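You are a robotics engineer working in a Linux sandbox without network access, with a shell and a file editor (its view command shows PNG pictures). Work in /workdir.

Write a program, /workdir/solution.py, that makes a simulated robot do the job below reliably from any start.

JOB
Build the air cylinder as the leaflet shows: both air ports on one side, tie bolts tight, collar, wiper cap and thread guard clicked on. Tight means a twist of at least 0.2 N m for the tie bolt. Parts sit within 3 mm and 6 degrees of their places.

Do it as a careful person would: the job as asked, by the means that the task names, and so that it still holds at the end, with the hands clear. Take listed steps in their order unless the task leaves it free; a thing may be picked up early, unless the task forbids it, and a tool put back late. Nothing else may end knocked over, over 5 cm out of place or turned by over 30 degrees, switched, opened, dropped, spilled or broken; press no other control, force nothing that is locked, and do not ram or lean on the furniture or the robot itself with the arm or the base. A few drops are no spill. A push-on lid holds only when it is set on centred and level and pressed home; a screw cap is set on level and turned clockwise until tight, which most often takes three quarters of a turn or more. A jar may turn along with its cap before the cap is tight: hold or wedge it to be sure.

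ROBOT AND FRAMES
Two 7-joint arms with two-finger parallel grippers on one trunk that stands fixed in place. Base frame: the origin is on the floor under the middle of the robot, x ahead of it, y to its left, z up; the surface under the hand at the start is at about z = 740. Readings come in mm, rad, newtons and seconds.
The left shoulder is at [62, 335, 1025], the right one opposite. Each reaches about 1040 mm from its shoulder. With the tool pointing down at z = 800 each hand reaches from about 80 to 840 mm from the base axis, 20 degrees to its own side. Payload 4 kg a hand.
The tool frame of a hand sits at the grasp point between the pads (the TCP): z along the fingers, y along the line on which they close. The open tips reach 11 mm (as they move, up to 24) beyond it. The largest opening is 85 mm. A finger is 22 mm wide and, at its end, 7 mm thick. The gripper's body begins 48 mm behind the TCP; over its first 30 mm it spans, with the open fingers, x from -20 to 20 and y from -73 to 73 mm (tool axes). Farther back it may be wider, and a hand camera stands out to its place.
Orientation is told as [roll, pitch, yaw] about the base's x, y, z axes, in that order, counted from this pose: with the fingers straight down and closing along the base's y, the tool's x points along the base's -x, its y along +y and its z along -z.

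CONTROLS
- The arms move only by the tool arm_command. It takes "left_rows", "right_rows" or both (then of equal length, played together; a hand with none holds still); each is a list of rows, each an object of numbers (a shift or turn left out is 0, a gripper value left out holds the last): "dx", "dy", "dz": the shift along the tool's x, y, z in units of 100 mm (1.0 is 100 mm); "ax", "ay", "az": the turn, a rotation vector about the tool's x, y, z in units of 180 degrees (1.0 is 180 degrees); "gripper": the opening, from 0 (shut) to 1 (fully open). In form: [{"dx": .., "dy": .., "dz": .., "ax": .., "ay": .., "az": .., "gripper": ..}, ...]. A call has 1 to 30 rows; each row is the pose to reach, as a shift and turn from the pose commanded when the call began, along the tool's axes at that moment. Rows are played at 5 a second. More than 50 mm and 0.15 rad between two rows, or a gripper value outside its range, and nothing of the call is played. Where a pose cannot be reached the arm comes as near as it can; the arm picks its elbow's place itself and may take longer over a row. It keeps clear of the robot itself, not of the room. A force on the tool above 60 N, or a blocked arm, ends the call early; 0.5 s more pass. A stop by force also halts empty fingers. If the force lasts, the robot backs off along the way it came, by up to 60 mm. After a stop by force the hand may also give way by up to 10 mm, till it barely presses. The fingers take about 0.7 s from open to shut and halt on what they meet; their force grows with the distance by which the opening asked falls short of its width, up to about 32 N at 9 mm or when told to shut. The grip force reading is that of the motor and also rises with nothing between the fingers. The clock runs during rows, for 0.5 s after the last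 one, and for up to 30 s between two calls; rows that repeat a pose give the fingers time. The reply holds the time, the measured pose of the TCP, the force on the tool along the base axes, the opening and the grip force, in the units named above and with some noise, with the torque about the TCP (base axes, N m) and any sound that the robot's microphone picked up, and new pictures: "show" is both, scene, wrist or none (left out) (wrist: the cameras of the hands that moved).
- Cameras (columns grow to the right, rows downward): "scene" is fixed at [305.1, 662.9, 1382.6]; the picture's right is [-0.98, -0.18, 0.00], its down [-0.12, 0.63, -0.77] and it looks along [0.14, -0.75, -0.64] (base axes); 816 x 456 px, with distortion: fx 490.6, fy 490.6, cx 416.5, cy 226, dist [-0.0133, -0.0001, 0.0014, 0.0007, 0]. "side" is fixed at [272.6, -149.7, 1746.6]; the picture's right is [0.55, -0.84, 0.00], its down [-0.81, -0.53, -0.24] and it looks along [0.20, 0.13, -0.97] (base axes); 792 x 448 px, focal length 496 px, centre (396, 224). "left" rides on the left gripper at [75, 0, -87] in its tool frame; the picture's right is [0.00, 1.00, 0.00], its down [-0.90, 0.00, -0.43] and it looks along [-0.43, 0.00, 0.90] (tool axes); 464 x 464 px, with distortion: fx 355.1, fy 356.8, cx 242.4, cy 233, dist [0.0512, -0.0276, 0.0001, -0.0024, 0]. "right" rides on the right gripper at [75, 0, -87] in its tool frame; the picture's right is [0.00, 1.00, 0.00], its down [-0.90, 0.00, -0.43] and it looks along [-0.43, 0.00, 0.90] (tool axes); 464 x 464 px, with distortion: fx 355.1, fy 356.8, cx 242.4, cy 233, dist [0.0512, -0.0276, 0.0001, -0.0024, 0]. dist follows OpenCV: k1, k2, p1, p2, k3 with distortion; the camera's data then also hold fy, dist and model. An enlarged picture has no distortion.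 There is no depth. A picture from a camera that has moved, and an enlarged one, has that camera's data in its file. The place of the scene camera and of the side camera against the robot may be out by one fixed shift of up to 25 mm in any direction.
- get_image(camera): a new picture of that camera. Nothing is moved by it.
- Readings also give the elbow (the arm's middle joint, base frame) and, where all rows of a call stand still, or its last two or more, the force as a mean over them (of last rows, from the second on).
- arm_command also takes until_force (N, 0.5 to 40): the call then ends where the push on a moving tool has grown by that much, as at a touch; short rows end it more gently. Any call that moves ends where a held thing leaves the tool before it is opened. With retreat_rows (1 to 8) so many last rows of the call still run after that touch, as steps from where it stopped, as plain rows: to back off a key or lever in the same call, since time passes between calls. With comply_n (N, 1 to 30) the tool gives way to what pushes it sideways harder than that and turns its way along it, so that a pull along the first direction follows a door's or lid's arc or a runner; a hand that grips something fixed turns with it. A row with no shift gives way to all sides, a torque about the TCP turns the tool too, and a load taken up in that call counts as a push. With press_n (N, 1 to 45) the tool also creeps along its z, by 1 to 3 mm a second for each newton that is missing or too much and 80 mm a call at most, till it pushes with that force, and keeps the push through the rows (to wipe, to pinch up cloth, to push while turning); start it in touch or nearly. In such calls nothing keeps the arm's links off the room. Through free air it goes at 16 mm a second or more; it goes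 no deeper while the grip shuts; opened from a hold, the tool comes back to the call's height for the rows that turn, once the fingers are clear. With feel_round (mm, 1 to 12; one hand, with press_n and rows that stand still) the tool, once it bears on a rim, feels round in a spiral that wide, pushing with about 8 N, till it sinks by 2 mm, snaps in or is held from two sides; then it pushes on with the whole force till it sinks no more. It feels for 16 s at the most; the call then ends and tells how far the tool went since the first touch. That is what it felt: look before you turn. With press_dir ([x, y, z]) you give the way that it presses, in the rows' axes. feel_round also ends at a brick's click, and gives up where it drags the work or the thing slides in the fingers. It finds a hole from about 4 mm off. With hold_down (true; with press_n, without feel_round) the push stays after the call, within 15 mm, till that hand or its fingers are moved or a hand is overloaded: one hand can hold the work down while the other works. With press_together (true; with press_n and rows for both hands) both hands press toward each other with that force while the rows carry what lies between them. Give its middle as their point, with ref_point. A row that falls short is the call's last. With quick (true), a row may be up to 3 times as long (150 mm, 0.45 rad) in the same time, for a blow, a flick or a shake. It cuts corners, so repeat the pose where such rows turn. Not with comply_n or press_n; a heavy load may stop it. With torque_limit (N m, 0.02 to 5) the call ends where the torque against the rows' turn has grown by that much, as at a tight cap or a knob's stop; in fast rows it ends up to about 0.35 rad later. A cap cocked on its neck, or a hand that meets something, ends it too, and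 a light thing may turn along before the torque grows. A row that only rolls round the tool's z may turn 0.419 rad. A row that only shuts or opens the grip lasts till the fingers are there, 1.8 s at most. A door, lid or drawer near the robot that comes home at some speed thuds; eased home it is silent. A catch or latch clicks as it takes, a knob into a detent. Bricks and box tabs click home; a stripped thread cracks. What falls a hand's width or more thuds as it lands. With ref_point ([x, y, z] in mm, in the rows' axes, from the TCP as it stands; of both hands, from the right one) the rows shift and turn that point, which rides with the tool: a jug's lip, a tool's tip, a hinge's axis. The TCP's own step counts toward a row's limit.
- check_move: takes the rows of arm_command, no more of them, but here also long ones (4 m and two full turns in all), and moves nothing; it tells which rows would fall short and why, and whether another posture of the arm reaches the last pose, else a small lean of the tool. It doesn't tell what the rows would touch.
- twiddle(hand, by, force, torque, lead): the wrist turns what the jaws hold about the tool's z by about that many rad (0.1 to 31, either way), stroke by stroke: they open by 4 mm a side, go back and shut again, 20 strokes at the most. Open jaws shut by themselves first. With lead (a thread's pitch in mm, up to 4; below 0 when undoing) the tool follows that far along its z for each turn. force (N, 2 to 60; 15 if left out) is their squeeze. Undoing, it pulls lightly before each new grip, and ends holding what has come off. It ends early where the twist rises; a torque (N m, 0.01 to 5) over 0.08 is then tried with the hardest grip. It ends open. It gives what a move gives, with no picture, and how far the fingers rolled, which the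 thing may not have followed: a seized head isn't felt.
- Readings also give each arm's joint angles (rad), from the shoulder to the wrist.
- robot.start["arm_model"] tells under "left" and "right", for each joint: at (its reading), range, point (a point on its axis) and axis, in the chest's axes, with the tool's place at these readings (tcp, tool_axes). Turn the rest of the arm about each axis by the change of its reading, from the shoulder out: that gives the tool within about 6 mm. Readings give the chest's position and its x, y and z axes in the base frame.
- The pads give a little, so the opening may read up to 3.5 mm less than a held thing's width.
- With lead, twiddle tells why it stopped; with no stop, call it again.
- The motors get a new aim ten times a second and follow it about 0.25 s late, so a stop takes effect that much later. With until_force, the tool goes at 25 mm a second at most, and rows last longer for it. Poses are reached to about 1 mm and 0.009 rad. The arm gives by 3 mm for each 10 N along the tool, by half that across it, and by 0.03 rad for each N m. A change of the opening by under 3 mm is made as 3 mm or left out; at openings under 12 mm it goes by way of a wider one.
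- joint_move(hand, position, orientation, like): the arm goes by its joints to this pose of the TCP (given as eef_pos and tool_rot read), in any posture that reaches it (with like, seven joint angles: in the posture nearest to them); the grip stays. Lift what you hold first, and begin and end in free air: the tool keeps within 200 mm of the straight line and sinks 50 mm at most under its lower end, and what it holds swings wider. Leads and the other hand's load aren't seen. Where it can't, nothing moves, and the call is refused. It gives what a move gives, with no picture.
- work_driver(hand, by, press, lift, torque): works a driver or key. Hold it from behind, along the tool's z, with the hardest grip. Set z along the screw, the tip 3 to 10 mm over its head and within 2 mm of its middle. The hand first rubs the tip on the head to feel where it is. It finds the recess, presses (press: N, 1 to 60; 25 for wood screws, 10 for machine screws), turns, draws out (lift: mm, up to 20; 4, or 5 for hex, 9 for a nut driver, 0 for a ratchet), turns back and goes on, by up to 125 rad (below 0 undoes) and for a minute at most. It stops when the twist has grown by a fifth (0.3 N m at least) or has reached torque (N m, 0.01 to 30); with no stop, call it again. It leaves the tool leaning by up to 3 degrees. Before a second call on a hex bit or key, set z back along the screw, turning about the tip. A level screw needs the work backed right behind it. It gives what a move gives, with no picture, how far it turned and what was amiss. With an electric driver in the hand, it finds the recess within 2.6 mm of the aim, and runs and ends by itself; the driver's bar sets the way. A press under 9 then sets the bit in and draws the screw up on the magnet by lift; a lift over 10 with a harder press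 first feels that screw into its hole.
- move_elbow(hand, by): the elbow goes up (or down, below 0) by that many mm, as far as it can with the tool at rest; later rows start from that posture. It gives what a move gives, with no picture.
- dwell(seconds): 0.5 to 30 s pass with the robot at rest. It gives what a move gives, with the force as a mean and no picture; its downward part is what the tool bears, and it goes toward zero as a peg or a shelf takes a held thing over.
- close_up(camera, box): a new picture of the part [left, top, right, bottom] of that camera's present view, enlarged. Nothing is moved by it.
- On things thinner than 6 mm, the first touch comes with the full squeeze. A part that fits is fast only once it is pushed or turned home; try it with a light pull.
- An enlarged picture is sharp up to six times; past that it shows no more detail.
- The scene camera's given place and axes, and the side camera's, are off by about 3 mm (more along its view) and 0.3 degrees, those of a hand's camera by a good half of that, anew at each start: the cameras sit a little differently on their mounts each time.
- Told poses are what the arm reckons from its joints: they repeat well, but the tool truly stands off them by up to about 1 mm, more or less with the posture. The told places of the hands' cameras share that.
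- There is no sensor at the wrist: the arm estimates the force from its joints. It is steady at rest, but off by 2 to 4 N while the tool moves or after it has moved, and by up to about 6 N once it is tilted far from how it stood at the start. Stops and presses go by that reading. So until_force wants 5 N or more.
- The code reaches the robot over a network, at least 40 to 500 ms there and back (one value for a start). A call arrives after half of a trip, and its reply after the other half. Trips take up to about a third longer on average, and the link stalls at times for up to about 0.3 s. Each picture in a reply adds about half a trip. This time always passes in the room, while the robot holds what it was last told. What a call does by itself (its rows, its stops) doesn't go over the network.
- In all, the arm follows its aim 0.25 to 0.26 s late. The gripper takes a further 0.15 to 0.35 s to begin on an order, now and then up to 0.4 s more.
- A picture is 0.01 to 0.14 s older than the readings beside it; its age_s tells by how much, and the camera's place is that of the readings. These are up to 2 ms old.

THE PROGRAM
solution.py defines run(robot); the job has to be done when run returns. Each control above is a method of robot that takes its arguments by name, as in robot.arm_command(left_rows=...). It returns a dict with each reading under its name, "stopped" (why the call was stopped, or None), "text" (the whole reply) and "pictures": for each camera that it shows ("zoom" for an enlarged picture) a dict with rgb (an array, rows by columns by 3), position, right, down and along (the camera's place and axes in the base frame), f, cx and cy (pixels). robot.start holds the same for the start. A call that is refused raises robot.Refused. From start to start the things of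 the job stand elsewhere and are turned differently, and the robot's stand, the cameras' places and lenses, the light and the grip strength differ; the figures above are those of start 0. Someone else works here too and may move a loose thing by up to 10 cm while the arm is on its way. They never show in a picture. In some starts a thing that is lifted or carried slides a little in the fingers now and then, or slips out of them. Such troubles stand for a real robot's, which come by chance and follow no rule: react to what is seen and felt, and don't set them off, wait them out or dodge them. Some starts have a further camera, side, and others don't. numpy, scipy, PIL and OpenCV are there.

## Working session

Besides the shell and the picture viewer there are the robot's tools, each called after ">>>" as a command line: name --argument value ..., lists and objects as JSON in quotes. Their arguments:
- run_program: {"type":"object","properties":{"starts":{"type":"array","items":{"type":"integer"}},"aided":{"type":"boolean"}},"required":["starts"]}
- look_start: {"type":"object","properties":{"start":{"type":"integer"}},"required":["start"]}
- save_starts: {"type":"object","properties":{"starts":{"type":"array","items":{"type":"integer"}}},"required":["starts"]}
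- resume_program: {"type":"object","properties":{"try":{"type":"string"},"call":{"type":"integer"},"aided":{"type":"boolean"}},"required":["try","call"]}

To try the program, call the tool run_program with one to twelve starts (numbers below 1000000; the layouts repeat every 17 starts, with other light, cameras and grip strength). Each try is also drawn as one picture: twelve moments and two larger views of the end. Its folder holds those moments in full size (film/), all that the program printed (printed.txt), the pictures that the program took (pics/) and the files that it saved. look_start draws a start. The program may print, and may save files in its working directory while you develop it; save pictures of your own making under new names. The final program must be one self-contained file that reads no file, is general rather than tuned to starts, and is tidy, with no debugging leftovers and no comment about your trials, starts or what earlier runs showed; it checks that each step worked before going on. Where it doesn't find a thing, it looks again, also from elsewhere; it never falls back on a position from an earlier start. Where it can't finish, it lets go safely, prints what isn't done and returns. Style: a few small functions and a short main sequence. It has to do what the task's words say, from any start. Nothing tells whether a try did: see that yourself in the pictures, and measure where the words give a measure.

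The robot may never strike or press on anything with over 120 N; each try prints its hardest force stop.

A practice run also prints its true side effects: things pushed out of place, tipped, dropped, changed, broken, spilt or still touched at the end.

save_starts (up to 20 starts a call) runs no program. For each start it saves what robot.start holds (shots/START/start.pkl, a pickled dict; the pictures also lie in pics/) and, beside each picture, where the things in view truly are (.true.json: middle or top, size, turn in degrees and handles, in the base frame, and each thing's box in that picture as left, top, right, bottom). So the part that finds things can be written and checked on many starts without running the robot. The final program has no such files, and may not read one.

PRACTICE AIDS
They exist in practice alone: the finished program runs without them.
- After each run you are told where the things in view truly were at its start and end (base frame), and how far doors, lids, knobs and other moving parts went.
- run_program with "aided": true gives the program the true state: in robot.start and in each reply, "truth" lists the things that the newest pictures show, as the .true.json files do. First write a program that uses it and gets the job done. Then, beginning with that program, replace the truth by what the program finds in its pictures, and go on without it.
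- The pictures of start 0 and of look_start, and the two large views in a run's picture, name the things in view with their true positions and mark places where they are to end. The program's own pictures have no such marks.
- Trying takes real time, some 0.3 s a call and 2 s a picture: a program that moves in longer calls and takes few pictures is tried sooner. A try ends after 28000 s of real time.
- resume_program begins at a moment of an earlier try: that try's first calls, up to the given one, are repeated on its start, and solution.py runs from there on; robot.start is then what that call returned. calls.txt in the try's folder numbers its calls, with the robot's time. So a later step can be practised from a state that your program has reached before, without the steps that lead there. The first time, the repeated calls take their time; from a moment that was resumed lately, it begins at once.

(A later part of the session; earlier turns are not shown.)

```bash
cd /workdir; cat src/e_arm.py src/f_plan.py
```

```text
# ---------------------------------------------------------------- the arms

CAMERA = np.array([75.0, 0.0, -87.0])
OPTICS = np.array([[0, 1, 0], [-0.9024, 0, -0.431], [-0.431, 0, 0.9024]])  # the camera's right, down and along
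UPPER_ARM, FOREARM, WRIST, EASY_REACH = 420.8, 314.3, 309.5, 722
OPEN = 85


def tip(opening):
    """How far the finger tips stand beyond the TCP."""
    return np.sqrt(57.15 ** 2 - (opening / 2 - 5.5) ** 2) - 32.25


def gripper(opening, end, step=np.inf, inset=0):
    """Solids of the hand in the tool frame, with the finger tips at `end`."""
    w = opening / 2
    finger = ((11, w + inset, w + 8, end - 14, end), (11, w + inset, w + 13, end - 38, end - 14), (18, w + inset, w + 30, -48, end - 36),
              (18, 42, 50 + 0.55 * w, -66, -48), (18, 42, 66 + 0.17 * w, -96, -66))
    body = ((-20, 20), (-42, 42), (-103, -48)), ((-55, -27), (-18, 18), (-121, -85)), ((65, 99), (-15, 15), (-119, -85))
    wrist = box((30, 77), (-48, 48), (-165, -140), 2 * step), np.vstack([circle(r, z) for r, z in (
        (38, -103), (38, -140), (46, -170), (46, -220), (50, -290), (50, -360))])
    return ([box((-x, x), (side * a, side * b), (low, high), step) for x, a, b, low, high in finger for side in (-1, 1)]
            + [box(*spans, step) for spans in body] + list(wrist))


class Arm:
    """An arm with its gripper and camera.

    `load` is the part that it holds, in the tool frame, at the opening `hold`;
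    `source` is that part as it lay, with the pose in which it was gripped.
    """

    def __init__(self, robot, hand):
        self.robot, self.hand, side = robot, hand, 1 if hand == 'left' else -1
        self.shoulder = robot.start['chest position'] + np.array([60, 330 * side, 0])
        self.rest, self.other_rest = np.array([240, 330 * side, 1120]), np.array([240, -330 * side, 1120])
        self.signs = np.array([-side, 1, side, 1, side, 1, side])
        self.lens, self.correction, self.grey = robot.start['pictures'][hand], np.zeros(6), None
        self.load, self.hold, self.source, self.sounds, self.mount = None, 0, None, '', LEVEL
        self.read(robot.start)
        self.mount = self.poses(self.joints[None])[1][0].T @ self.R

    def read(self, reply, aim=None):
        """Takes in a reply. `aim` is the pose that was commanded, and is kept unless the tool has not got there."""
        self.at = np.array(reply[self.hand + '_eef_pos'])
        self.R = Rotation.from_euler('xyz', reply[self.hand + '_tool_rot']).as_matrix() @ DOWN
        self.aim = aim if aim and not reply['stopped'] and np.linalg.norm(aim[0] - self.at) < 2.5 else (self.at, self.R)
        self.joints, self.width = reply[self.hand + '_joint angles'] * self.signs, reply[self.hand + '_width']
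        self.sounds += str(reply.get('heard', ''))
        if self.load and self.width < self.hold - 4:
            name = self.load.name
            self.grip(min(self.hold + 8, OPEN))
            raise Trouble(f'the {name} slipped out of the fingers')
        return reply['stopped'] or ''

    def poses(self, joints):
        """The tool poses for rows of joint angles."""
        upper = Rotation.from_euler('ZYZ', joints[:, :3])
        fore = upper * Rotation.from_euler('Y', joints[:, 3:4])
        R = (fore * Rotation.from_euler('ZYZ', joints[:, 4:])).as_matrix() @ self.mount
        return self.shoulder + UPPER_ARM * upper.apply(UP) + FOREARM * fore.apply(UP) + WRIST * R[..., 2], R

    def posture(self, at, R):
        """The joint angles, elbow up, for one tool pose or for many."""
        d = at - WRIST * R[..., 2] - self.shoulder
        elbow = np.arccos(np.clip(((d * d).sum(-1) - UPPER_ARM ** 2 - FOREARM ** 2) / (2 * UPPER_ARM * FOREARM), -1, 1))
        swing = np.arctan2(d[..., 1], d[..., 0])
        lift = np.arctan2(gap(d, 0), d[..., 2]) - np.arctan2(FOREARM * np.sin(elbow), UPPER_ARM + FOREARM * np.cos(elbow))
        fore = Rotation.from_euler('ZY', np.stack([swing, lift + elbow], -1))
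        wrist = (fore.inv() * Rotation.from_matrix(R @ self.mount.T)).as_euler('ZYZ')
        return np.concatenate([np.stack([swing, lift, 0 * lift, elbow], -1), wrist], -1)

    def strain(self, at, R):
        """Zero for a comfortable pose, more near the joints' limits, and infinite beyond them."""
        elbow, twist, bend, roll = np.moveaxis(abs(self.posture(at, R)[..., 3:]), -1, 0)
        apart = np.minimum(gap(at, self.other_rest), gap(at - WRIST * R[..., 2], self.other_rest))
        room = np.array([elbow - 0.25, 2.5 - elbow, (2.8 - twist) / 3, bend - 0.25, 1.97 - bend, (2.8 - roll) / 1.5, apart / 300 - 0.7])
        return np.where(room.min(0) > 0, 2 * np.maximum(0, 0.4 - room).sum(0), np.inf)

    def within_reach(self, at, R):
        """The orientation tipped, wrist toward the shoulder, until the arm reaches the place in it."""
        for _ in range(2):
            d = at - WRIST * R[..., 2] - self.shoulder
            axis, excess = np.cross(R[..., 2], unit(d)), np.linalg.norm(d, axis=-1) - EASY_REACH
            R = turn(axis * np.clip(excess / WRIST / (axis * axis).sum(-1), 0, 0.5)[..., None]) @ R
        return R

    def play(self, path, opening=None, **options):
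        """Runs through tool poses, and returns why it stopped early, if it did."""
        for first in range(0, len(path), 30):
            rows, (start, axes) = [], self.aim
            for at, R in path[first:first + 30]:
                shift, spin = (at - start) @ axes / 100, Rotation.from_matrix(axes.T @ R).as_rotvec() / np.pi
                rows.append(dict(zip(('dx', 'dy', 'dz', 'ax', 'ay', 'az'), [*shift.tolist(), *spin.tolist()])))
            if opening is not None:
                rows[0]['gripper'] = min(float(opening) / OPEN, 1.0)
            reply = self.robot.arm_command(**{self.hand + '_rows': rows}, **options)
            stopped = self.read(reply, (at, R))
            if stopped:
                return stopped
        return ''

    def move(self, at, R=None, step=40, touch=None, opening=None):
        """Goes straight to a pose. With `touch` (N) it stops on contact, and tells whether it did."""
        R = self.aim[1] if R is None else R
        for _ in range(4):
            start, axes = self.aim
            spin = Rotation.from_matrix(R @ axes.T).as_rotvec()
            n = int(max(np.linalg.norm(at - start) / step, np.linalg.norm(spin) / 0.14)) + 1
            path = [(start + (at - start) * k / n, turn(spin * k / n) @ axes) for k in [*range(1, n + 1), n]]
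            stopped = self.play(path, opening, **({'until_force': touch} if touch else {}))
            if touch and 'force' in stopped:
                return True
            if stopped and 'held thing' not in stopped:
                raise Trouble(stopped)
            short = np.linalg.norm(at - self.at)
            if not stopped and (short < 2.5 or touch and short < 6):
                return short >= 2.5 and touch < 10
        raise Trouble(f'the {self.hand} hand falls short of its goal')

    def jump(self, at, R, joints, splits=2):
        """Goes to a pose by the joints, in stages if the swing is too wide to be made at once."""
        try:
            stopped = self.read(self.robot.joint_move(
                hand=self.hand, position=at.tolist(), like=(joints * self.signs).tolist(),
                orientation=Rotation.from_matrix(R @ DOWN).as_euler('xyz').tolist()), (at, R))
        except self.robot.Refused:
            if not splits:
                raise
            half = (self.joints + joints) / 2
            self.jump(*(pose[0] for pose in self.poses(half[None])), half, splits - 1)
            return self.jump(at, R, joints, splits - 1)
        if stopped and 'held thing' not in stopped:
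            raise Trouble(stopped)
        if stopped:
            self.jump(at, R, joints)

    def rise(self, height):
        self.move(self.aim[0] + height * UP, step=8)

    def grip(self, opening):
        self.load = None
        self.play([self.aim] * 4, opening)

    def press(self, force, **options):
        """Pushes straight down with a steady force."""
        self.play([self.aim] * 9, press_n=force, press_dir=(-UP @ self.R).tolist(), **options)
        self.aim = self.at, self.R

    def carry(self, part):
        """Takes note of where the held part is."""
        self.load = Part(part.name, (part.at - self.at) @ self.R, self.R.T @ part.Q)

    def held(self):
        return Part(self.load.name, self.at + self.R @ self.load.at, self.R @ self.load.Q)

    def solids(self):
        return [self.at + solid @ self.R.T for solid in gripper(self.width, tip(self.width) + 1)[:11]]

    def picture(self):
        return View(self.robot.get_image(camera=self.hand)['pictures'][self.hand], self.correction).hide_hand(self.solids())

    def zoom(self, points, margin):
        """An enlarged picture of these points and of so many mm round them."""
        d = ((points - self.at) @ self.R - CAMERA) @ OPTICS.T
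        scale, side = self.lens['f'] / d[:, 2:].clip(20), len(self.lens['rgb']) - 1
        uv = [self.lens['cx'], self.lens['cy']] + scale * d[:, :2]
        low, high = (uv - margin * scale).min(0).clip(0, side), (uv + margin * scale).max(0).clip(0, side)
        size = int(max(side / 6, *(high - low)))
        left, top = ((low + high - size) / 2).clip(0, side - size).astype(int).tolist()
        reply = self.robot.close_up(camera=self.hand, box=[left, top, left + size, top + size])
        return View(reply['pictures']['zoom'], self.correction, self.grey).hide_hand(self.solids())


# ---------------------------------------------------------------- planning

@dataclass(frozen=True)
class Recipe:
    """How a part is held and set in. Heights count from its underside."""
    width: float            # between the pads while it is held
    tips: float = 1         # height of the finger tips
    aim: float = 0          # how far above its seat it is brought before it is let go
    slop: float = 2         # how much higher than that it may come to rest
    free: float = 0         # the height on the cylinder from which it may be left to slide down
    squeeze: float = 0      # the opening that is asked for to hold it
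    lean: float = 0.6       # the most that the hand may lean
    sides: tuple = ()       # heights at which it may also be held from the side
    inside: float = 0       # for a soft ring that is held by its bore: the opening at which the fingers are free in it
    clicks: bool = False


GRIP_ON_KNOB = 153
RECIPES = {
    'base': Recipe(80, 15, lean=0.45),
    'barrel seal': Recipe(31, 0.5, aim=3, slop=8, squeeze=35, lean=0, inside=26),
    'bumper ring': Recipe(31, aim=6.5, squeeze=31, lean=0.45),
    'piston rod': Recipe(16, 131, aim=-4, slop=14, sides=(110, 85)),
    'piston seal': Recipe(48.8, free=84, lean=0.75),
    'guide ring': Recipe(48.8, free=84, lean=0.75),
    'magnet ring': Recipe(47, free=84, lean=0.75),
    'piston disc': Recipe(48.3, free=180),
    'collar': Recipe(28, aim=2, free=180, clicks=True),
    'barrel': Recipe(57, 79, free=58, sides=(70,)),
    'stepped seal': Recipe(20.6, 0.5, aim=3.5, slop=6, squeeze=24.6, lean=0, inside=17.6),
    'head': Recipe(34, 28, aim=-2, slop=5, lean=0.45),
    'tie bolt': Recipe(24.8, 141, aim=-2, slop=8, sides=(GRIP_ON_KNOB,)),
    'guide bush': Recipe(23.2, 18, aim=-2, slop=4.5, sides=(22,)),
    'wiper cap': Recipe(32.4, 2, aim=5, slop=6, clicks=True),
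    'thread guard': Recipe(19, 4, aim=8, slop=7, clicks=True),
}
CRUISE = 960  # things are carried above this height
SPINS = np.radians(np.arange(0, 360, 15))


def spread(name):
    """The opening with which a part is approached and let go."""
    recipe = RECIPES[name]
    return recipe.inside or min(OPEN, max(recipe.width, 2 * SHAPES[name].face[1] * (recipe.tips < 2)) + 14)


@lru_cache(None)
def cloud(opening, width):
    """Points on the hand, and for each the clearance that it should keep below itself."""
    P = np.vstack(gripper(opening, tip(width), 8, 3))
    return P, 0.15 * (tip(width) - P[:, 2])


def upright_grasp(name, lean, tips, width):
    """A part in the frame of a hand that leans over it, with the fingers' lowest corner at height `tips`.

    The part's axis runs through the middle of what the pads cover of it.
    """
    R, side, slope = tool(0, lean), np.copysign(1, lean), np.tan(abs(lean)) + 1e-9
    depth = 0.6 * min(SHAPES[name].height - tips, 20)
    inward = (min(depth / slope, 22 / np.cos(lean) - depth * slope) - depth * slope) / 2
    return Part(name, (R @ [11 * side, 0, tip(width)] + [side * inward, 0, -tips]) @ R, R.T)


def grasps(name):
    recipe = RECIPES[name]
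    found = [upright_grasp(name, lean, recipe.tips, recipe.width)
             for lean in (0, 0.07, -0.07, 0.15, -0.15, 0.3, -0.3, 0.45, -0.45, 0.6, -0.6, 0.75, -0.75) if abs(lean) <= recipe.lean]
    for height, lean, side in product(recipe.sides, (0.58, 0.8, 1.05, 1.3, 1.57, 1.85, 2.1), (-1, 1)):
        R = tool(0, side * lean)
        found.append(Part(name, np.array([0, 0, tip(recipe.width) - 7]) - height * UP @ R, R.T))
    return found


def shows_tip(grasp):
    """Whether the camera sees the far end of a bolt that is held like this, past its knob."""
    end, knob = (unit(grasp.point([0, 0, height]) - CAMERA) for height in (0, GRIP_ON_KNOB))
    return end @ OPTICS[2] > 0.87 and end @ knob < np.cos(0.2)


def tool_pose(grasp, part, spin=LEVEL):
    """Where the tool is while it has this grasp on the part, for one spin about the part's axis or for many."""
    R = part.Q @ spin @ grasp.Q.T
    return part.at - R @ grasp.at, R


def placed(points, at, R):
    return at[..., None, :] + points @ np.swapaxes(R, -1, -2)


def way_up(arm, at, R, points, floor):
    """Poses that take the points straight up above `floor`, tipped where the arm's reach ends."""
    height = np.maximum(floor - placed(points, at, R)[..., 2].min(-1), 0)[..., None]
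    return [(at + share * height * UP, arm.within_reach(at + share * height * UP, R)) for share in (0.25, 0.5, 0.75, 1)]


def effort(arm, relief, at, R, hand, lift=0, load=None):
    """The cost of working at each of these tool poses, of rising from it by `lift`, and of the way on up."""
    cost = 1.5 * np.arccos(np.clip(-R[:, 2, 2], -1, 1)) + arm.strain(at, R) + arm.strain(at + lift * UP, R)
    k = np.isfinite(cost)
    if k.any():
        points = np.vstack([hand[0][::2], *(load.solids() if load else [])])
        way = way_up(arm, (at + lift * UP)[k], R[k], points, CRUISE)
        crowding = relief.crowding(placed(hand[0], at[k], R[k]), hand[1])
        for stop, tipped in way:
            angle = np.linalg.norm(tipped[..., 2] - R[k, :, 2], axis=1)
            if angle.max() > 0.01:
                crowding = np.maximum(crowding, np.where(angle > 0.01, relief.crowding(placed(points, stop, tipped)), 0))
        cost[k] += crowding + angle + arm.strain(stop, tipped) / 2
    return cost


def clearing(part):
    """How far above the grasp the hand looks at a part, which is also how far it first lifts it."""
    return max(50, part.shape.height - RECIPES[part.name].tips + 25) if tilt(part.Q) < 0.2 else 70


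@dataclass
class Plan:
    cost: float
    arm: Arm = None
    grasp: Part = None
    spin: np.ndarray = None  # about the part's axis, between its pose in the grasp and its goal
    rise: float = 0          # how far above its aim the part is let go, for the hand to stay off the rod


def plan_carry(cell, part, goal, entry, recipe):
    """The cheapest way to carry a part to `goal`, coming down from the height `entry`."""
    bench, hand = cell.bench, cloud(spread(part.name), recipe.width)
    spins = np.array([rz(a) for a in ((0, np.pi) if part.name == 'base' else SPINS)])
    around, beside = bench.relief([part]), bench.relief([part] + bench.flush_with(goal))
    best, aim = Plan(np.inf), goal.raised(max(recipe.aim, 0))
    for arm, grasp in product(cell.arms, [grasp for grasp in grasps(part.name) if goal.gauge is not KNOB or shows_tip(grasp)]):
        take = effort(arm, around, *tool_pose(grasp, part, spins), hand, clearing(part), grasp)
        if take.min() >= best.cost:
            continue
        at, R = tool_pose(grasp, aim, spins)
        rises = beside.rises(placed(hand[0][hand[0][:, 2] < -47], at, R)).clip(0)[..., None] * bool(recipe.free)
        rise, clear = rises[3], np.minimum(rises[-1], rises[3] + 20)
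        put = effort(arm, beside, at + clear * UP, R, hand, np.maximum(entry + 12 - aim.at[2] - clear, 0), grasp)
        put += (0.01 * rise + 8 * (rise > max(TABLE + recipe.free - aim.at[2], 0)))[:, 0]
        i, j = [(take + put).argmin()] * 2 if part.shape.plate else (take.argmin(), put.argmin())
        cost = take[i] + put[j] + cell.change_over(arm)
        if cost < best.cost:
            best = Plan(cost, arm, Part(part.name, grasp.at, grasp.Q @ spins[i].T), spins[j] @ spins[i].T, rise[j, 0])
    return best


def plan_look(cell, arms, target, yaws, leans, distances):
    """The cost, the arm and the tool pose of the best view of a point."""
    choices = list(product(yaws, leans, distances))
    R = np.array([tool(yaw, lean) for yaw, lean, _ in choices])
    at = np.array([target - Rk @ (CAMERA + distance * OPTICS[2]) for Rk, (_, _, distance) in zip(R, choices)])
    liking = np.array([abs(lean - leans[0]) * 5 + abs(distance - distances[0]) / 80 for _, lean, distance in choices])
    relief, eyes = cell.bench.relief(), at + R @ CAMERA
    in_way = Relief(cell.bench.beside(target)).rises(np.linspace(target, eyes, 40, axis=1)[:, 8:])[5] > 0
    costs = np.array([effort(arm, relief, at, R, cloud(OPEN, OPEN)) + liking + 4 * in_way + cell.change_over(arm) for arm in arms])
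    i, k = np.unravel_index(costs.argmin(), costs.shape)
    return costs[i, k], arms[i], at[k], R[k]


def remoteness(cell, places):
    """How far beyond the comfortable reach of both arms these places lie."""
    near, far = np.sort([gap(places, arm.shoulder) for arm in cell.arms], 0)
    return np.maximum(0, far - 620) + 3 * np.maximum(0, near - 610)


def free_spots(cell, part, Q):
    """Clear places on the table for a part in this orientation, the best first, with their costs."""
    places, relief, r = cell.bench.free_places(), cell.bench.relief([part]), 0.7 * part.shape.radius
    outline = np.vstack([box((-r, r), (-r, r), (0, part.shape.height), 14), *part.shape.hulls]) @ Q.T
    room = relief.room(places[:, None] + outline).min(1)
    costs = np.where(room > 8, 60 / room.clip(1, 70) + remoteness(cell, places) / 15 + gap(places, [450, 0, 0]) / 300, np.inf)
    spots, underside = [], (np.vstack(part.shape.hulls) @ Q.T)[:, 2].min()
    while len(spots) < 3 and np.isfinite(costs.min()):
        k = costs.argmin()
        spots.append((costs[k], Part(part.name, places[k] - underside * UP, Q)))
        costs[gap(places, places[k]) < 50] = np.inf
    return spots


def plan_aside(cell, part):
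    """The cheapest way to carry a part to a clear place, and that place. A lying part may be turned round."""
    recipe, options = replace(RECIPES[part.name], aim=0, free=0), [(np.inf, Plan(np.inf), None)]
    for k in range(4 if tilt(part.Q) > 0.2 else 1):
        for cost, goal in free_spots(cell, part, rz(k * np.pi / 2) @ part.Q):
            plan = plan_carry(cell, part, goal.raised(1), TABLE, recipe)
            options.append((cost + plan.cost + 3 * goal.Q[0, 2], plan, goal))
    return min(options, key=lambda t: t[0])[1:]
```

```bash
cd /workdir; cat src/g_moves.py src/h_job.py
```

```text
# ---------------------------------------------------------------- moving and looking

class Cell:
    """The robot at its bench. One arm works at a time while the other one rests."""

    def __init__(self, robot):
        self.robot, self.bench = robot, Bench()
        self.arms = Arm(robot, 'left'), Arm(robot, 'right')
        self.faults = Trouble, robot.Refused
        self.witness = None  # the arm that last located the cylinder; the two arms reckon a little differently

    def change_over(self, arm):
        return 0.5 * (gap(arm.at, arm.rest) < 10)

    def park(self, but=None):
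        for arm in self.arms[::-1]:
            if arm is not but and gap(arm.at, arm.rest) > 10:
                self.swing(arm, arm.rest, tool(np.pi), None if arm.load else OPEN)

    def travel(self, arm, at, R, opening=None):
        self.park(but=arm)
        self.swing(arm, at, R, opening)

    def swing(self, arm, at, R, opening):
        """Goes up, across by the joints on a path that is clear, and carefully down to a pose."""
        relief = self.bench.relief()
        points = np.vstack([cloud(OPEN, 0)[0][::3], *(arm.load.solids() if arm.load else [])])

        def route(at, R, floor, inward):
            way = way_up(arm, at, R, points, floor)
            top, tipped = way[-1]
            inside = top + inward * unit(([400, 0, 0] - top) * [1, 1, 0])
            return (way[-1:] if np.allclose(tipped, R) else way) + [(inside, tipped)] * (inward > 0)

        for floor, inward in ((CRUISE, 0), (CRUISE + 40, 0), (CRUISE + 40, 60), (CRUISE + 80, 90)):
            for stop, tipped in route(*arm.aim, floor, inward):
                if np.linalg.norm(stop - arm.at) > 3:
                    arm.move(stop, tipped)
            *down, top = route(at, R, floor, inward)
            if relief.crowding(placed(points, *arm.poses(np.linspace(arm.joints, arm.posture(*top), 24)))).max() < 1:
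                break
        arm.jump(*top, arm.posture(*top))
        for pose in down[::-1] + [(at, R)]:
            if arm.move(*pose, touch=12, opening=opening):
                raise Trouble('something is in the way of the hand')


def survey(cell, count):
    """Pictures the bench from above with both hands. Returns the names of the parts that are not found.

    Surveys in a row are made from different places, and every other one trusts nothing that was found before.
    """
    R, views, shift = tool(np.pi, -0.445), [], ((0, 0), (-50, 60), (20, -50))[count % 3]
    cell.park()
    for arm, places in zip(cell.arms, (((450, 180), (700, 180), (450, -80)), ((700, -100), (720, -360), (450, -350)))):
        for place in places:
            at = np.append(np.add(place, shift), 1190) - R @ CAMERA
            cell.travel(arm, at, arm.within_reach(at, R), OPEN)
            views.append(arm.picture())
        arm.grey = np.median([view.grey for view in views[-3:]], 0)
    return cell.bench.update(views, afresh=count % 2)


def look(cell, arm, part, reach, play):
    """A close look at a part: its pose, how well that fits, and the picture."""
    view = arm.zoom(part.showpiece(), reach + 4)
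    view.hide(cell.bench.in_front_of(part, part.point([0, 0, part.shape.face[2]])[2]))
    view.hide(arm.held().solids() if arm.load else [])
    at, Q, score = view.fit(part.gauge, part.at, part.Q, reach, play)
    return Part(part.name, at, Q), score, view


def locate_cylinder(cell, arm):
    """Measures where the cylinder stands, if the arm's camera has enough of it in sight."""
    anchor = cell.bench.anchor()
    seen, score, view = look(cell, arm, anchor, 6, (2, 2, 0.4, 0, 0, 0.03))
    if view.in_sight(anchor) > 0.2:
        if score < 0.3:
            raise Trouble('the cylinder does not stand where it stood')
        cell.bench.shift_cylinder(anchor, seen.at, seen.Q)
        cell.witness = arm


def view_cylinder(cell, arms, target, yaws=SPINS):
    """Brings the camera of one of the arms to bear on a point of the cylinder, locates it, and returns that arm."""
    _, arm, at, R = plan_look(cell, arms, target, yaws, (0.3, 0.15, 0.45, 0), (210, 250, 290, 330))
    cell.travel(arm, at, R, OPEN)
    locate_cylinder(cell, arm)
    return arm


def calibrate(cell, arm):
    """Finds how the arm's camera truly sits on its mount, by looking at one part from four sides."""
    def plan(part):
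        return [plan_look(cell, [arm], part.point([0, 0, part.shape.face[2]]), SPINS[6 * k:6 * k + 5], (0, 0.2, -0.2, -0.4),
                          np.array([0, 30, -30, 70]) + (190, 260)[k % 2]) for k in range(4)]

    def misses(x):
        spots = []
        for picture, spot in sightings:
            told, true = View(picture), View(picture, x[:6])
            spots.append(true.eye + true.axes @ told.axes.T @ (spot - told.eye) - x[6:])
        return np.r_[np.ravel(spots) / 0.2, x[:3] / 2, x[3:6] / 0.25, (x[8] - part.point(mark)[2]) / 0.5]

    parts = [p for p in cell.bench.built + cell.bench.loose if p.name in ('base', 'head', 'piston disc', 'guide ring', 'magnet ring')]
    part = min(parts, key=lambda p: max(gap(p.at, arm.shoulder), 560) + 150 * (not p.shape.plate))
    mark, sightings, arm.correction = [0, 0, part.shape.face[2]], [], np.zeros(6)
    for cost, _, at, R in plan(part):
        if np.isfinite(cost):
            cell.travel(arm, at, R, OPEN)
            seen, score, view = look(cell, arm, part, 9, (3, 3, 3, 0.003, 0.003, 0.05))
            if score < 0.2:
                raise Trouble(f'the {part.name} is not where it was')
            sightings.append((view.told, seen.point(mark)))
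    if len(sightings) < 3:
        raise Trouble(f'the {part.name} cannot be seen from enough sides')
    arm.correction = least_squares(misses, np.r_[np.zeros(6), sightings[0][1]]).x[:6]


def measure_load(arm):
    """Measures how the held part sits in the fingers."""
    part = arm.held()
    soft = RECIPES[part.name].squeeze and not RECIPES[part.name].inside
    squash = arm.R @ np.diag([1, (arm.width / 2 + 0.4) / part.shape.radius if soft else 1, 1]) @ arm.R.T
    play = (1.5, 1, 1.5, 0, 0, 0) if part.gauge is KNOB else (1.5, 1, 1.5, 0.015, 0.05, 0.015)
    view = arm.zoom(part.showpiece(), 10)
    at, Q, score = view.fit(part.gauge, part.at, squash @ part.Q, 5, play, 4.5, arm.R)
    if score * (colour_match(view, Part(part.name, at, Q)) if RECIPES[part.name].squeeze else 0.4) < 0.1:
        raise Trouble(f'the {part.name} is not seen in the fingers')
    arm.carry(Part(part.name, at, Rotation.from_matrix(np.linalg.solve(squash, Q)).as_matrix()))
    if part.gauge is KNOB:
        measure_tip(arm)


def measure_tip(arm):
    """Measures where a held bolt points to. Its tip is seen against three backgrounds, so that their edges don't mislead."""
    home, layers = arm.aim[0], []
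    for shift in (25, -25, 0):
        arm.move(home + shift * unit(arm.R[:, 0] * [1, 1, 0]))
        bolt = arm.held()
        view = arm.zoom(bolt.point([(0, 0, 0), (0, 0, 20)]), 20)
        layers.append(view.rgb)
    view.layers, knob = layers, bolt.point([0, 0, GRIP_ON_KNOB])
    for reach in (15, 2):
        end, score = view.search(bolt.shape, bolt.at, bolt.Q, reach, pivot=GRIP_ON_KNOB)
        bolt.Q = turn(np.cross(bolt.Q[:, 2], unit(knob - end))) @ bolt.Q
        bolt.at = knob - GRIP_ON_KNOB * bolt.Q[:, 2]
    if score < 0.2:
        raise Trouble('the tip of the bolt is not seen')
    arm.carry(bolt)


def pick(cell, part, plan):
    """Looks at a part once more from close by, grips it and lifts it."""
    arm, recipe, lift = plan.arm, RECIPES[part.name], clearing(part) * UP
    at, R = tool_pose(plan.grasp, part)
    cell.travel(arm, at + lift, R, spread(part.name))
    play = (2, 2, 0.3, 0, 0, 0.05 * bool(part.shape.plate)) if tilt(part.Q) < 0.01 else (2, 2, 1, 0.04, 0.04, 0.04)
    seen, score, view = look(cell, arm, part, 8, play)
    if score * colour_match(view, seen) < 0.12:
        raise Trouble(f'the {part.name} is not where it was')
    part.at, part.Q = seen.at, seen.Q
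    at, R = tool_pose(plan.grasp, part)
    arm.move(at + lift - 10 * UP, R)
    if arm.move(at - 4 * bool(recipe.inside) * UP, step=4, touch=6) and arm.at[2] > at[2] + 2.5:
        raise Trouble(f'the fingers do not get down round the {part.name}')
    arm.grip(recipe.squeeze)
    if abs(arm.width - max(recipe.width, recipe.squeeze)) > 2.5 + 0.06 * recipe.width:
        arm.grip(spread(part.name))
        raise Trouble(f'the fingers missed the {part.name}')
    cell.bench.remove(part)
    arm.carry(part)
    arm.hold, arm.source = arm.width, (part, arm.at, arm.R)
    arm.move(at + 20 * UP, step=5)
    arm.move(at + lift, step=15)


def lower(arm, height, slop):
    """Lowers the held part to a height, feeling for the hole if it meets a rim. Tells whether it got near enough."""
    for feel in (False,) if arm.load.name == 'tie bolt' else (False, True):
        if feel:
            arm.press(8, feel_round=4)
        arm.move(arm.aim[0] - max(arm.held().at[2] - height, 0) * UP, step=3, touch=6)
        if arm.held().at[2] < height + slop:
            return True
    return False


def put(cell, plan, goal, entry, recipe):
    """Lowers the held part from the height `entry` to the pose that `goal()` gives, and lets go of it."""
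    arm, name = plan.arm, plan.arm.load.name

    def pose(height):
        return tool_pose(arm.load, goal().raised(height - goal().at[2]), plan.spin)

    cell.travel(arm, *pose(entry + 12))
    for _ in range(3):
        measure_load(arm)
        if cell.bench.flush_with(goal()):
            locate_cylinder(cell, arm)
        aim = goal().at[2] + recipe.aim + plan.rise
        arm.move(*pose(max(entry, aim) + 5), step=15)
        if lower(arm, aim, recipe.slop + plan.rise / 2):
            break
        arm.rise(entry + 12 - arm.held().at[2])
    else:
        raise Trouble(f'the {name} does not go in')
    if recipe.clicks and not recipe.free:
        arm.press(25)
    arm.grip(spread(name))
    arm.rise(25)


def set_aside(cell, part, plan, goal):
    """Carries a part to another place on the table."""
    pick(cell, part, plan)
    put(cell, plan, lambda: goal, goal.at[2], replace(RECIPES[part.name], aim=-3, slop=8, free=0, clicks=False))
    cell.bench.add(goal)


def put_back(cell):
    """Returns whatever is held to where it was taken from."""
    for arm in cell.arms:
        if arm.load:
            part, at, R = arm.source
            cell.travel(arm, at + clearing(part) * UP, R)
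            lower(arm, part.at[2] - 3, 8)
            arm.grip(spread(part.name))
            cell.bench.add(part)
            arm.rise(25)


# ---------------------------------------------------------------- the job

# The steps of the leaflet: each part, and where it sits above the underside of the base.
STACK = (('barrel seal', 34), ('bumper ring', 40), ('piston rod', 24.5), ('piston seal', 53.7), ('guide ring', 63),
         ('magnet ring', 73), ('piston seal', 81), ('piston disc', 89.7), ('collar', 98), ('barrel', 38),
         ('stepped seal', 128), ('head', 131))
TOP = (('guide bush', 152), ('wiper cap', 169), ('thread guard', 184))
CROSSWISE = (0, 2, 1, 3)  # the corners of the head, in the order in which their bolts are worked on
BOLT_START = 30           # the height of a bolt's tip where its thread takes
RUN_DOWN = 33.5           # how far a bolt turns until it is about to bear on the head
TIGHT = 0.32              # N m
ATTEMPTS = 8


def seat(bench, name, height, corner=None):
    """The pose that a part is to have on the cylinder."""
    anchor = bench.anchor()
    place = np.zeros(3) if corner is None else rz(corner * np.pi / 2) @ HOLE
    return Part(name, np.append(anchor.point(place)[:2], bench.base.at[2] + height), anchor.Q)


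def inspect(cell, goal):
    """Looks for a part on the cylinder, at or above the pose that `goal()` gives. None if it is seen from neither of two sides."""
    face, yaws = goal().shape.face[2] * UP, SPINS
    for _ in range(2):
        arm = view_cylinder(cell, cell.arms, goal().at + face + 10 * UP, yaws)
        home = goal()
        view = arm.zoom(np.vstack([home.showpiece(), home.raised(45).showpiece()]), 6)
        view.hide(cell.bench.in_front_of(None, (home.at + face)[2]))
        found = [judge(view, home.raised(h), 0.7) for h in np.arange(-3, 48, 1.5)]
        if max(score for score, _ in found) < 0.25 and home.shape.height < 15:
            found += [judge(view, Part(home.name, home.at + h * UP, rz(a) @ ry(slope)), 2.5)
                      for h, a, slope in product(np.arange(1, 48, 3), SPINS[::3], (0.15, 0.3))]
        score, part = max(found, key=lambda t: t[0])
        if score > 0.18:
            return Part(part.name, *view.fit(part.gauge, part.at, part.Q, 1, (0.4, 0.4, 2, 0.03, 0.03, 0.03))[:2])
        yaws = yaws[np.cos(yaws - heading(arm.R @ DOWN)) < 0.4]


def seated(part, goal):
    twist = abs(heading(part.Q @ goal.Q.T)) if part.shape.plate else 0
    return abs(part.at[2] - goal.at[2]) < 3 and tilt(part.Q) < 0.08 and twist < 0.022


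def press_home(cell, part, home, force):
    """Pushes a part down with the tips of the fingers, which straddle the rod; one of them meets its high side."""
    opening, top = 2 * part.shape.face[0] + 2.3, part.shape.height
    above = part.at[2] - home.at[2] + 20
    hand, spins = cloud(opening + 10, opening), np.array([rz(a) for a in SPINS])
    relief, options = cell.bench.relief(cell.bench.flush_with(part)), []
    for arm, lean in product(cell.arms, (0, 0.3, -0.3, 0.56, -0.56, 0.7, -0.7)):
        R = spins @ tool(0, lean)
        at = home.at + top * UP - R @ [11 * np.sign(lean), 0, tip(opening)]
        costs = effort(arm, relief, at, R, hand, above) + cell.change_over(arm) + 20 * abs(spins[..., 0] @ part.Q[:, 2])
        options.append((costs.min(), arm, at[costs.argmin()], R[costs.argmin()]))
    cost, arm, at, R = min(options, key=lambda t: t[0])
    if np.isfinite(cost):
        cell.travel(arm, at + above * UP, R, opening + 11)
        arm.grip(opening)
        arm.move(at - 3 * UP, step=3, touch=6)
        arm.press(force)
        arm.rise(15)
        arm.grip(opening + 11)


def fetch(cell, goal, astray=None):
    """Carries a loose part to the cylinder, by way of a place on the table if one arm can't.

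    `astray` is a part that sits badly on the cylinder, and is to be set on anew.
    """
    bench, name = cell.bench, goal().name
    entry = max(s[:, 2].max() for part in bench.built for s in part.solids())
    if not astray and sum(part.name == name for part in bench.loose + bench.built) < PLAIN_FIRST.count(name):
        raise Trouble(f'a {name} is not found')

    def best():
        parts = [astray] if astray else [part for part in bench.loose if part.name == name]
        return min(((plan_carry(cell, part, goal(), entry, RECIPES[name]), part) for part in parts), key=lambda t: t[0].cost)

    plan, part = best()
    if not astray and plan.cost > 8:
        detour, spot = plan_aside(cell, part)
        if detour.cost < plan.cost - 6:
            set_aside(cell, part, detour, spot)
            plan, part = best()
    if plan.arm is None:
        raise Trouble(f'no arm can bring the {name} to the cylinder')
    if cell.witness is not plan.arm:
        view_cylinder(cell, [plan.arm], bench.anchor().point([0, 0, 40]))
    pick(cell, part, plan)
    put(cell, plan, goal, entry, RECIPES[name])


def mount(cell, attempt, name, height, corner=None):
    """Sets one part in its place and checks that it sits there."""
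    def goal():
        return seat(cell.bench, name, height, corner)

    def unclicked():
        return RECIPES[name].clicks and attempt < 3 and not any('snap' in arm.sounds for arm in cell.arms)

    part = inspect(cell, goal) if attempt else None
    if part is None or attempt % 2 == 0 and not seated(part, goal()):
        for arm in cell.arms:
            arm.sounds = ''
        fetch(cell, goal, part)
        part = inspect(cell, goal)
    if part and (unclicked() or not seated(part, goal())) and name != 'tie bolt':
        press_home(cell, part, goal(), min(25 + 5 * attempt, 40))
        part = inspect(cell, goal)
    if part is None:
        raise Trouble(f'the {name} is not seen on the cylinder')
    if not seated(part, goal()) or unclicked():
        raise Trouble(f'the {name} is not home')
    cell.bench.built.append(Part(name, goal().at, rz(heading(part.Q))))


def screw(cell, bolt, angle):
    """Turns a bolt clockwise by `angle`, or until it is tight. Returns how far it went and whether it is tight."""
    grasp, spins = upright_grasp('tie bolt', 0, 151, 24.8), np.array([rz(a) for a in SPINS])
    at, R = tool_pose(grasp, bolt, spins)
    relief = cell.bench.relief([bolt] + cell.bench.flush_with(bolt))
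    costs = np.array([effort(arm, relief, at, R, cloud(38, 24.6), 30) + arm.strain(at, rz(1.3) @ R) + arm.strain(at, rz(-1.3) @ R)
                      + cell.change_over(arm) for arm in cell.arms])
    i, k = np.unravel_index(costs.argmin(), costs.shape)
    arm = cell.arms[i]
    cell.travel(arm, at[k] + 30 * UP, R[k], 38)
    locate_cylinder(cell, arm)
    if arm.move(tool_pose(grasp, bolt)[0], step=4, touch=6):
        raise Trouble('the fingers do not get down round the knob')
    turned, stopped = 0, ''
    while angle - turned > 0.2 and not stopped:
        reply = cell.robot.twiddle(hand=arm.hand, by=float(min(angle - turned, 31)), force=25, torque=TIGHT, lead=1)
        turned, stopped = turned + reply['fingers rolled'], arm.read(reply)
        bolt.at = bolt.at - reply['fingers rolled'] / (2 * np.pi) * UP
    arm.rise(25)
    return turned, 'torque' in stopped


def tighten(cell, attempt):
    """Runs the bolts down, then goes round them crosswise until none of them gives any more."""
    bolts = [part for part in cell.bench.built if part.name == 'tie bolt']
    for bolt in bolts:
        left = RUN_DOWN - (cell.bench.base.at[2] + BOLT_START - bolt.at[2]) * 2 * np.pi
        if left > 1:
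            screw(cell, bolt, left)
    for _ in range(8):
        results = [screw(cell, bolt, 2.5) for bolt in bolts]
        if all(tight and turned < 1 for turned, tight in results):
            return
    raise Trouble('the bolts do not get tight')


def get_ready(cell, attempt):
    """Finds the parts, calibrates the cameras, and brings the base within reach of both arms if it is far off."""
    for arm in cell.arms:
        arm.read(cell.robot.move_elbow(hand=arm.hand, by=100))
    missing = survey(cell, attempt)
    if missing:
        raise Trouble('not found: ' + ', '.join(missing))
    for arm in cell.arms[::-1]:
        if not arm.correction.any():
            calibrate(cell, arm)
    base = cell.bench.base
    if remoteness(cell, base.at) > 80:
        plan, spot = plan_aside(cell, base)
        if plan.arm and remoteness(cell, spot.at) < remoteness(cell, base.at) - 50:
            set_aside(cell, base, plan, spot)


def persist(cell, task, *args):
    """Carries out a task. After a trouble it empties the hand, looks the bench over, and tries again."""
    for attempt in range(ATTEMPTS):
        try:
            put_back(cell)
            if attempt and task is not get_ready:
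                survey(cell, attempt - 1)
            return task(cell, attempt, *args)
        except cell.faults as fault:
            print(f'Trouble: {fault}')
    raise Trouble('it went wrong too often')


def leave(cell):
    """Lets go of whatever is held, and takes the hands clear."""
    try:
        put_back(cell)
        cell.park()
    except cell.faults as fault:
        print(f'The hands could not be parked: {fault}')


def run(robot):
    cell = Cell(robot)
    steps = [('find the parts', get_ready)]
    steps += [(f'mount the {name}', mount, name, height) for name, height in STACK]
    steps += [(f'set in tie bolt {k + 1}', mount, 'tie bolt', BOLT_START, corner) for k, corner in enumerate(CROSSWISE)]
    steps += [('tighten the tie bolts', tighten)]
    steps += [(f'mount the {name}', mount, name, height) for name, height in TOP]
    try:
        while steps:
            persist(cell, *steps[0][1:])
            steps.pop(0)
        print('The cylinder is assembled.')
    except Trouble:
        print('Not done: ' + '; '.join(step[0] for step in steps))
    leave(cell)
```

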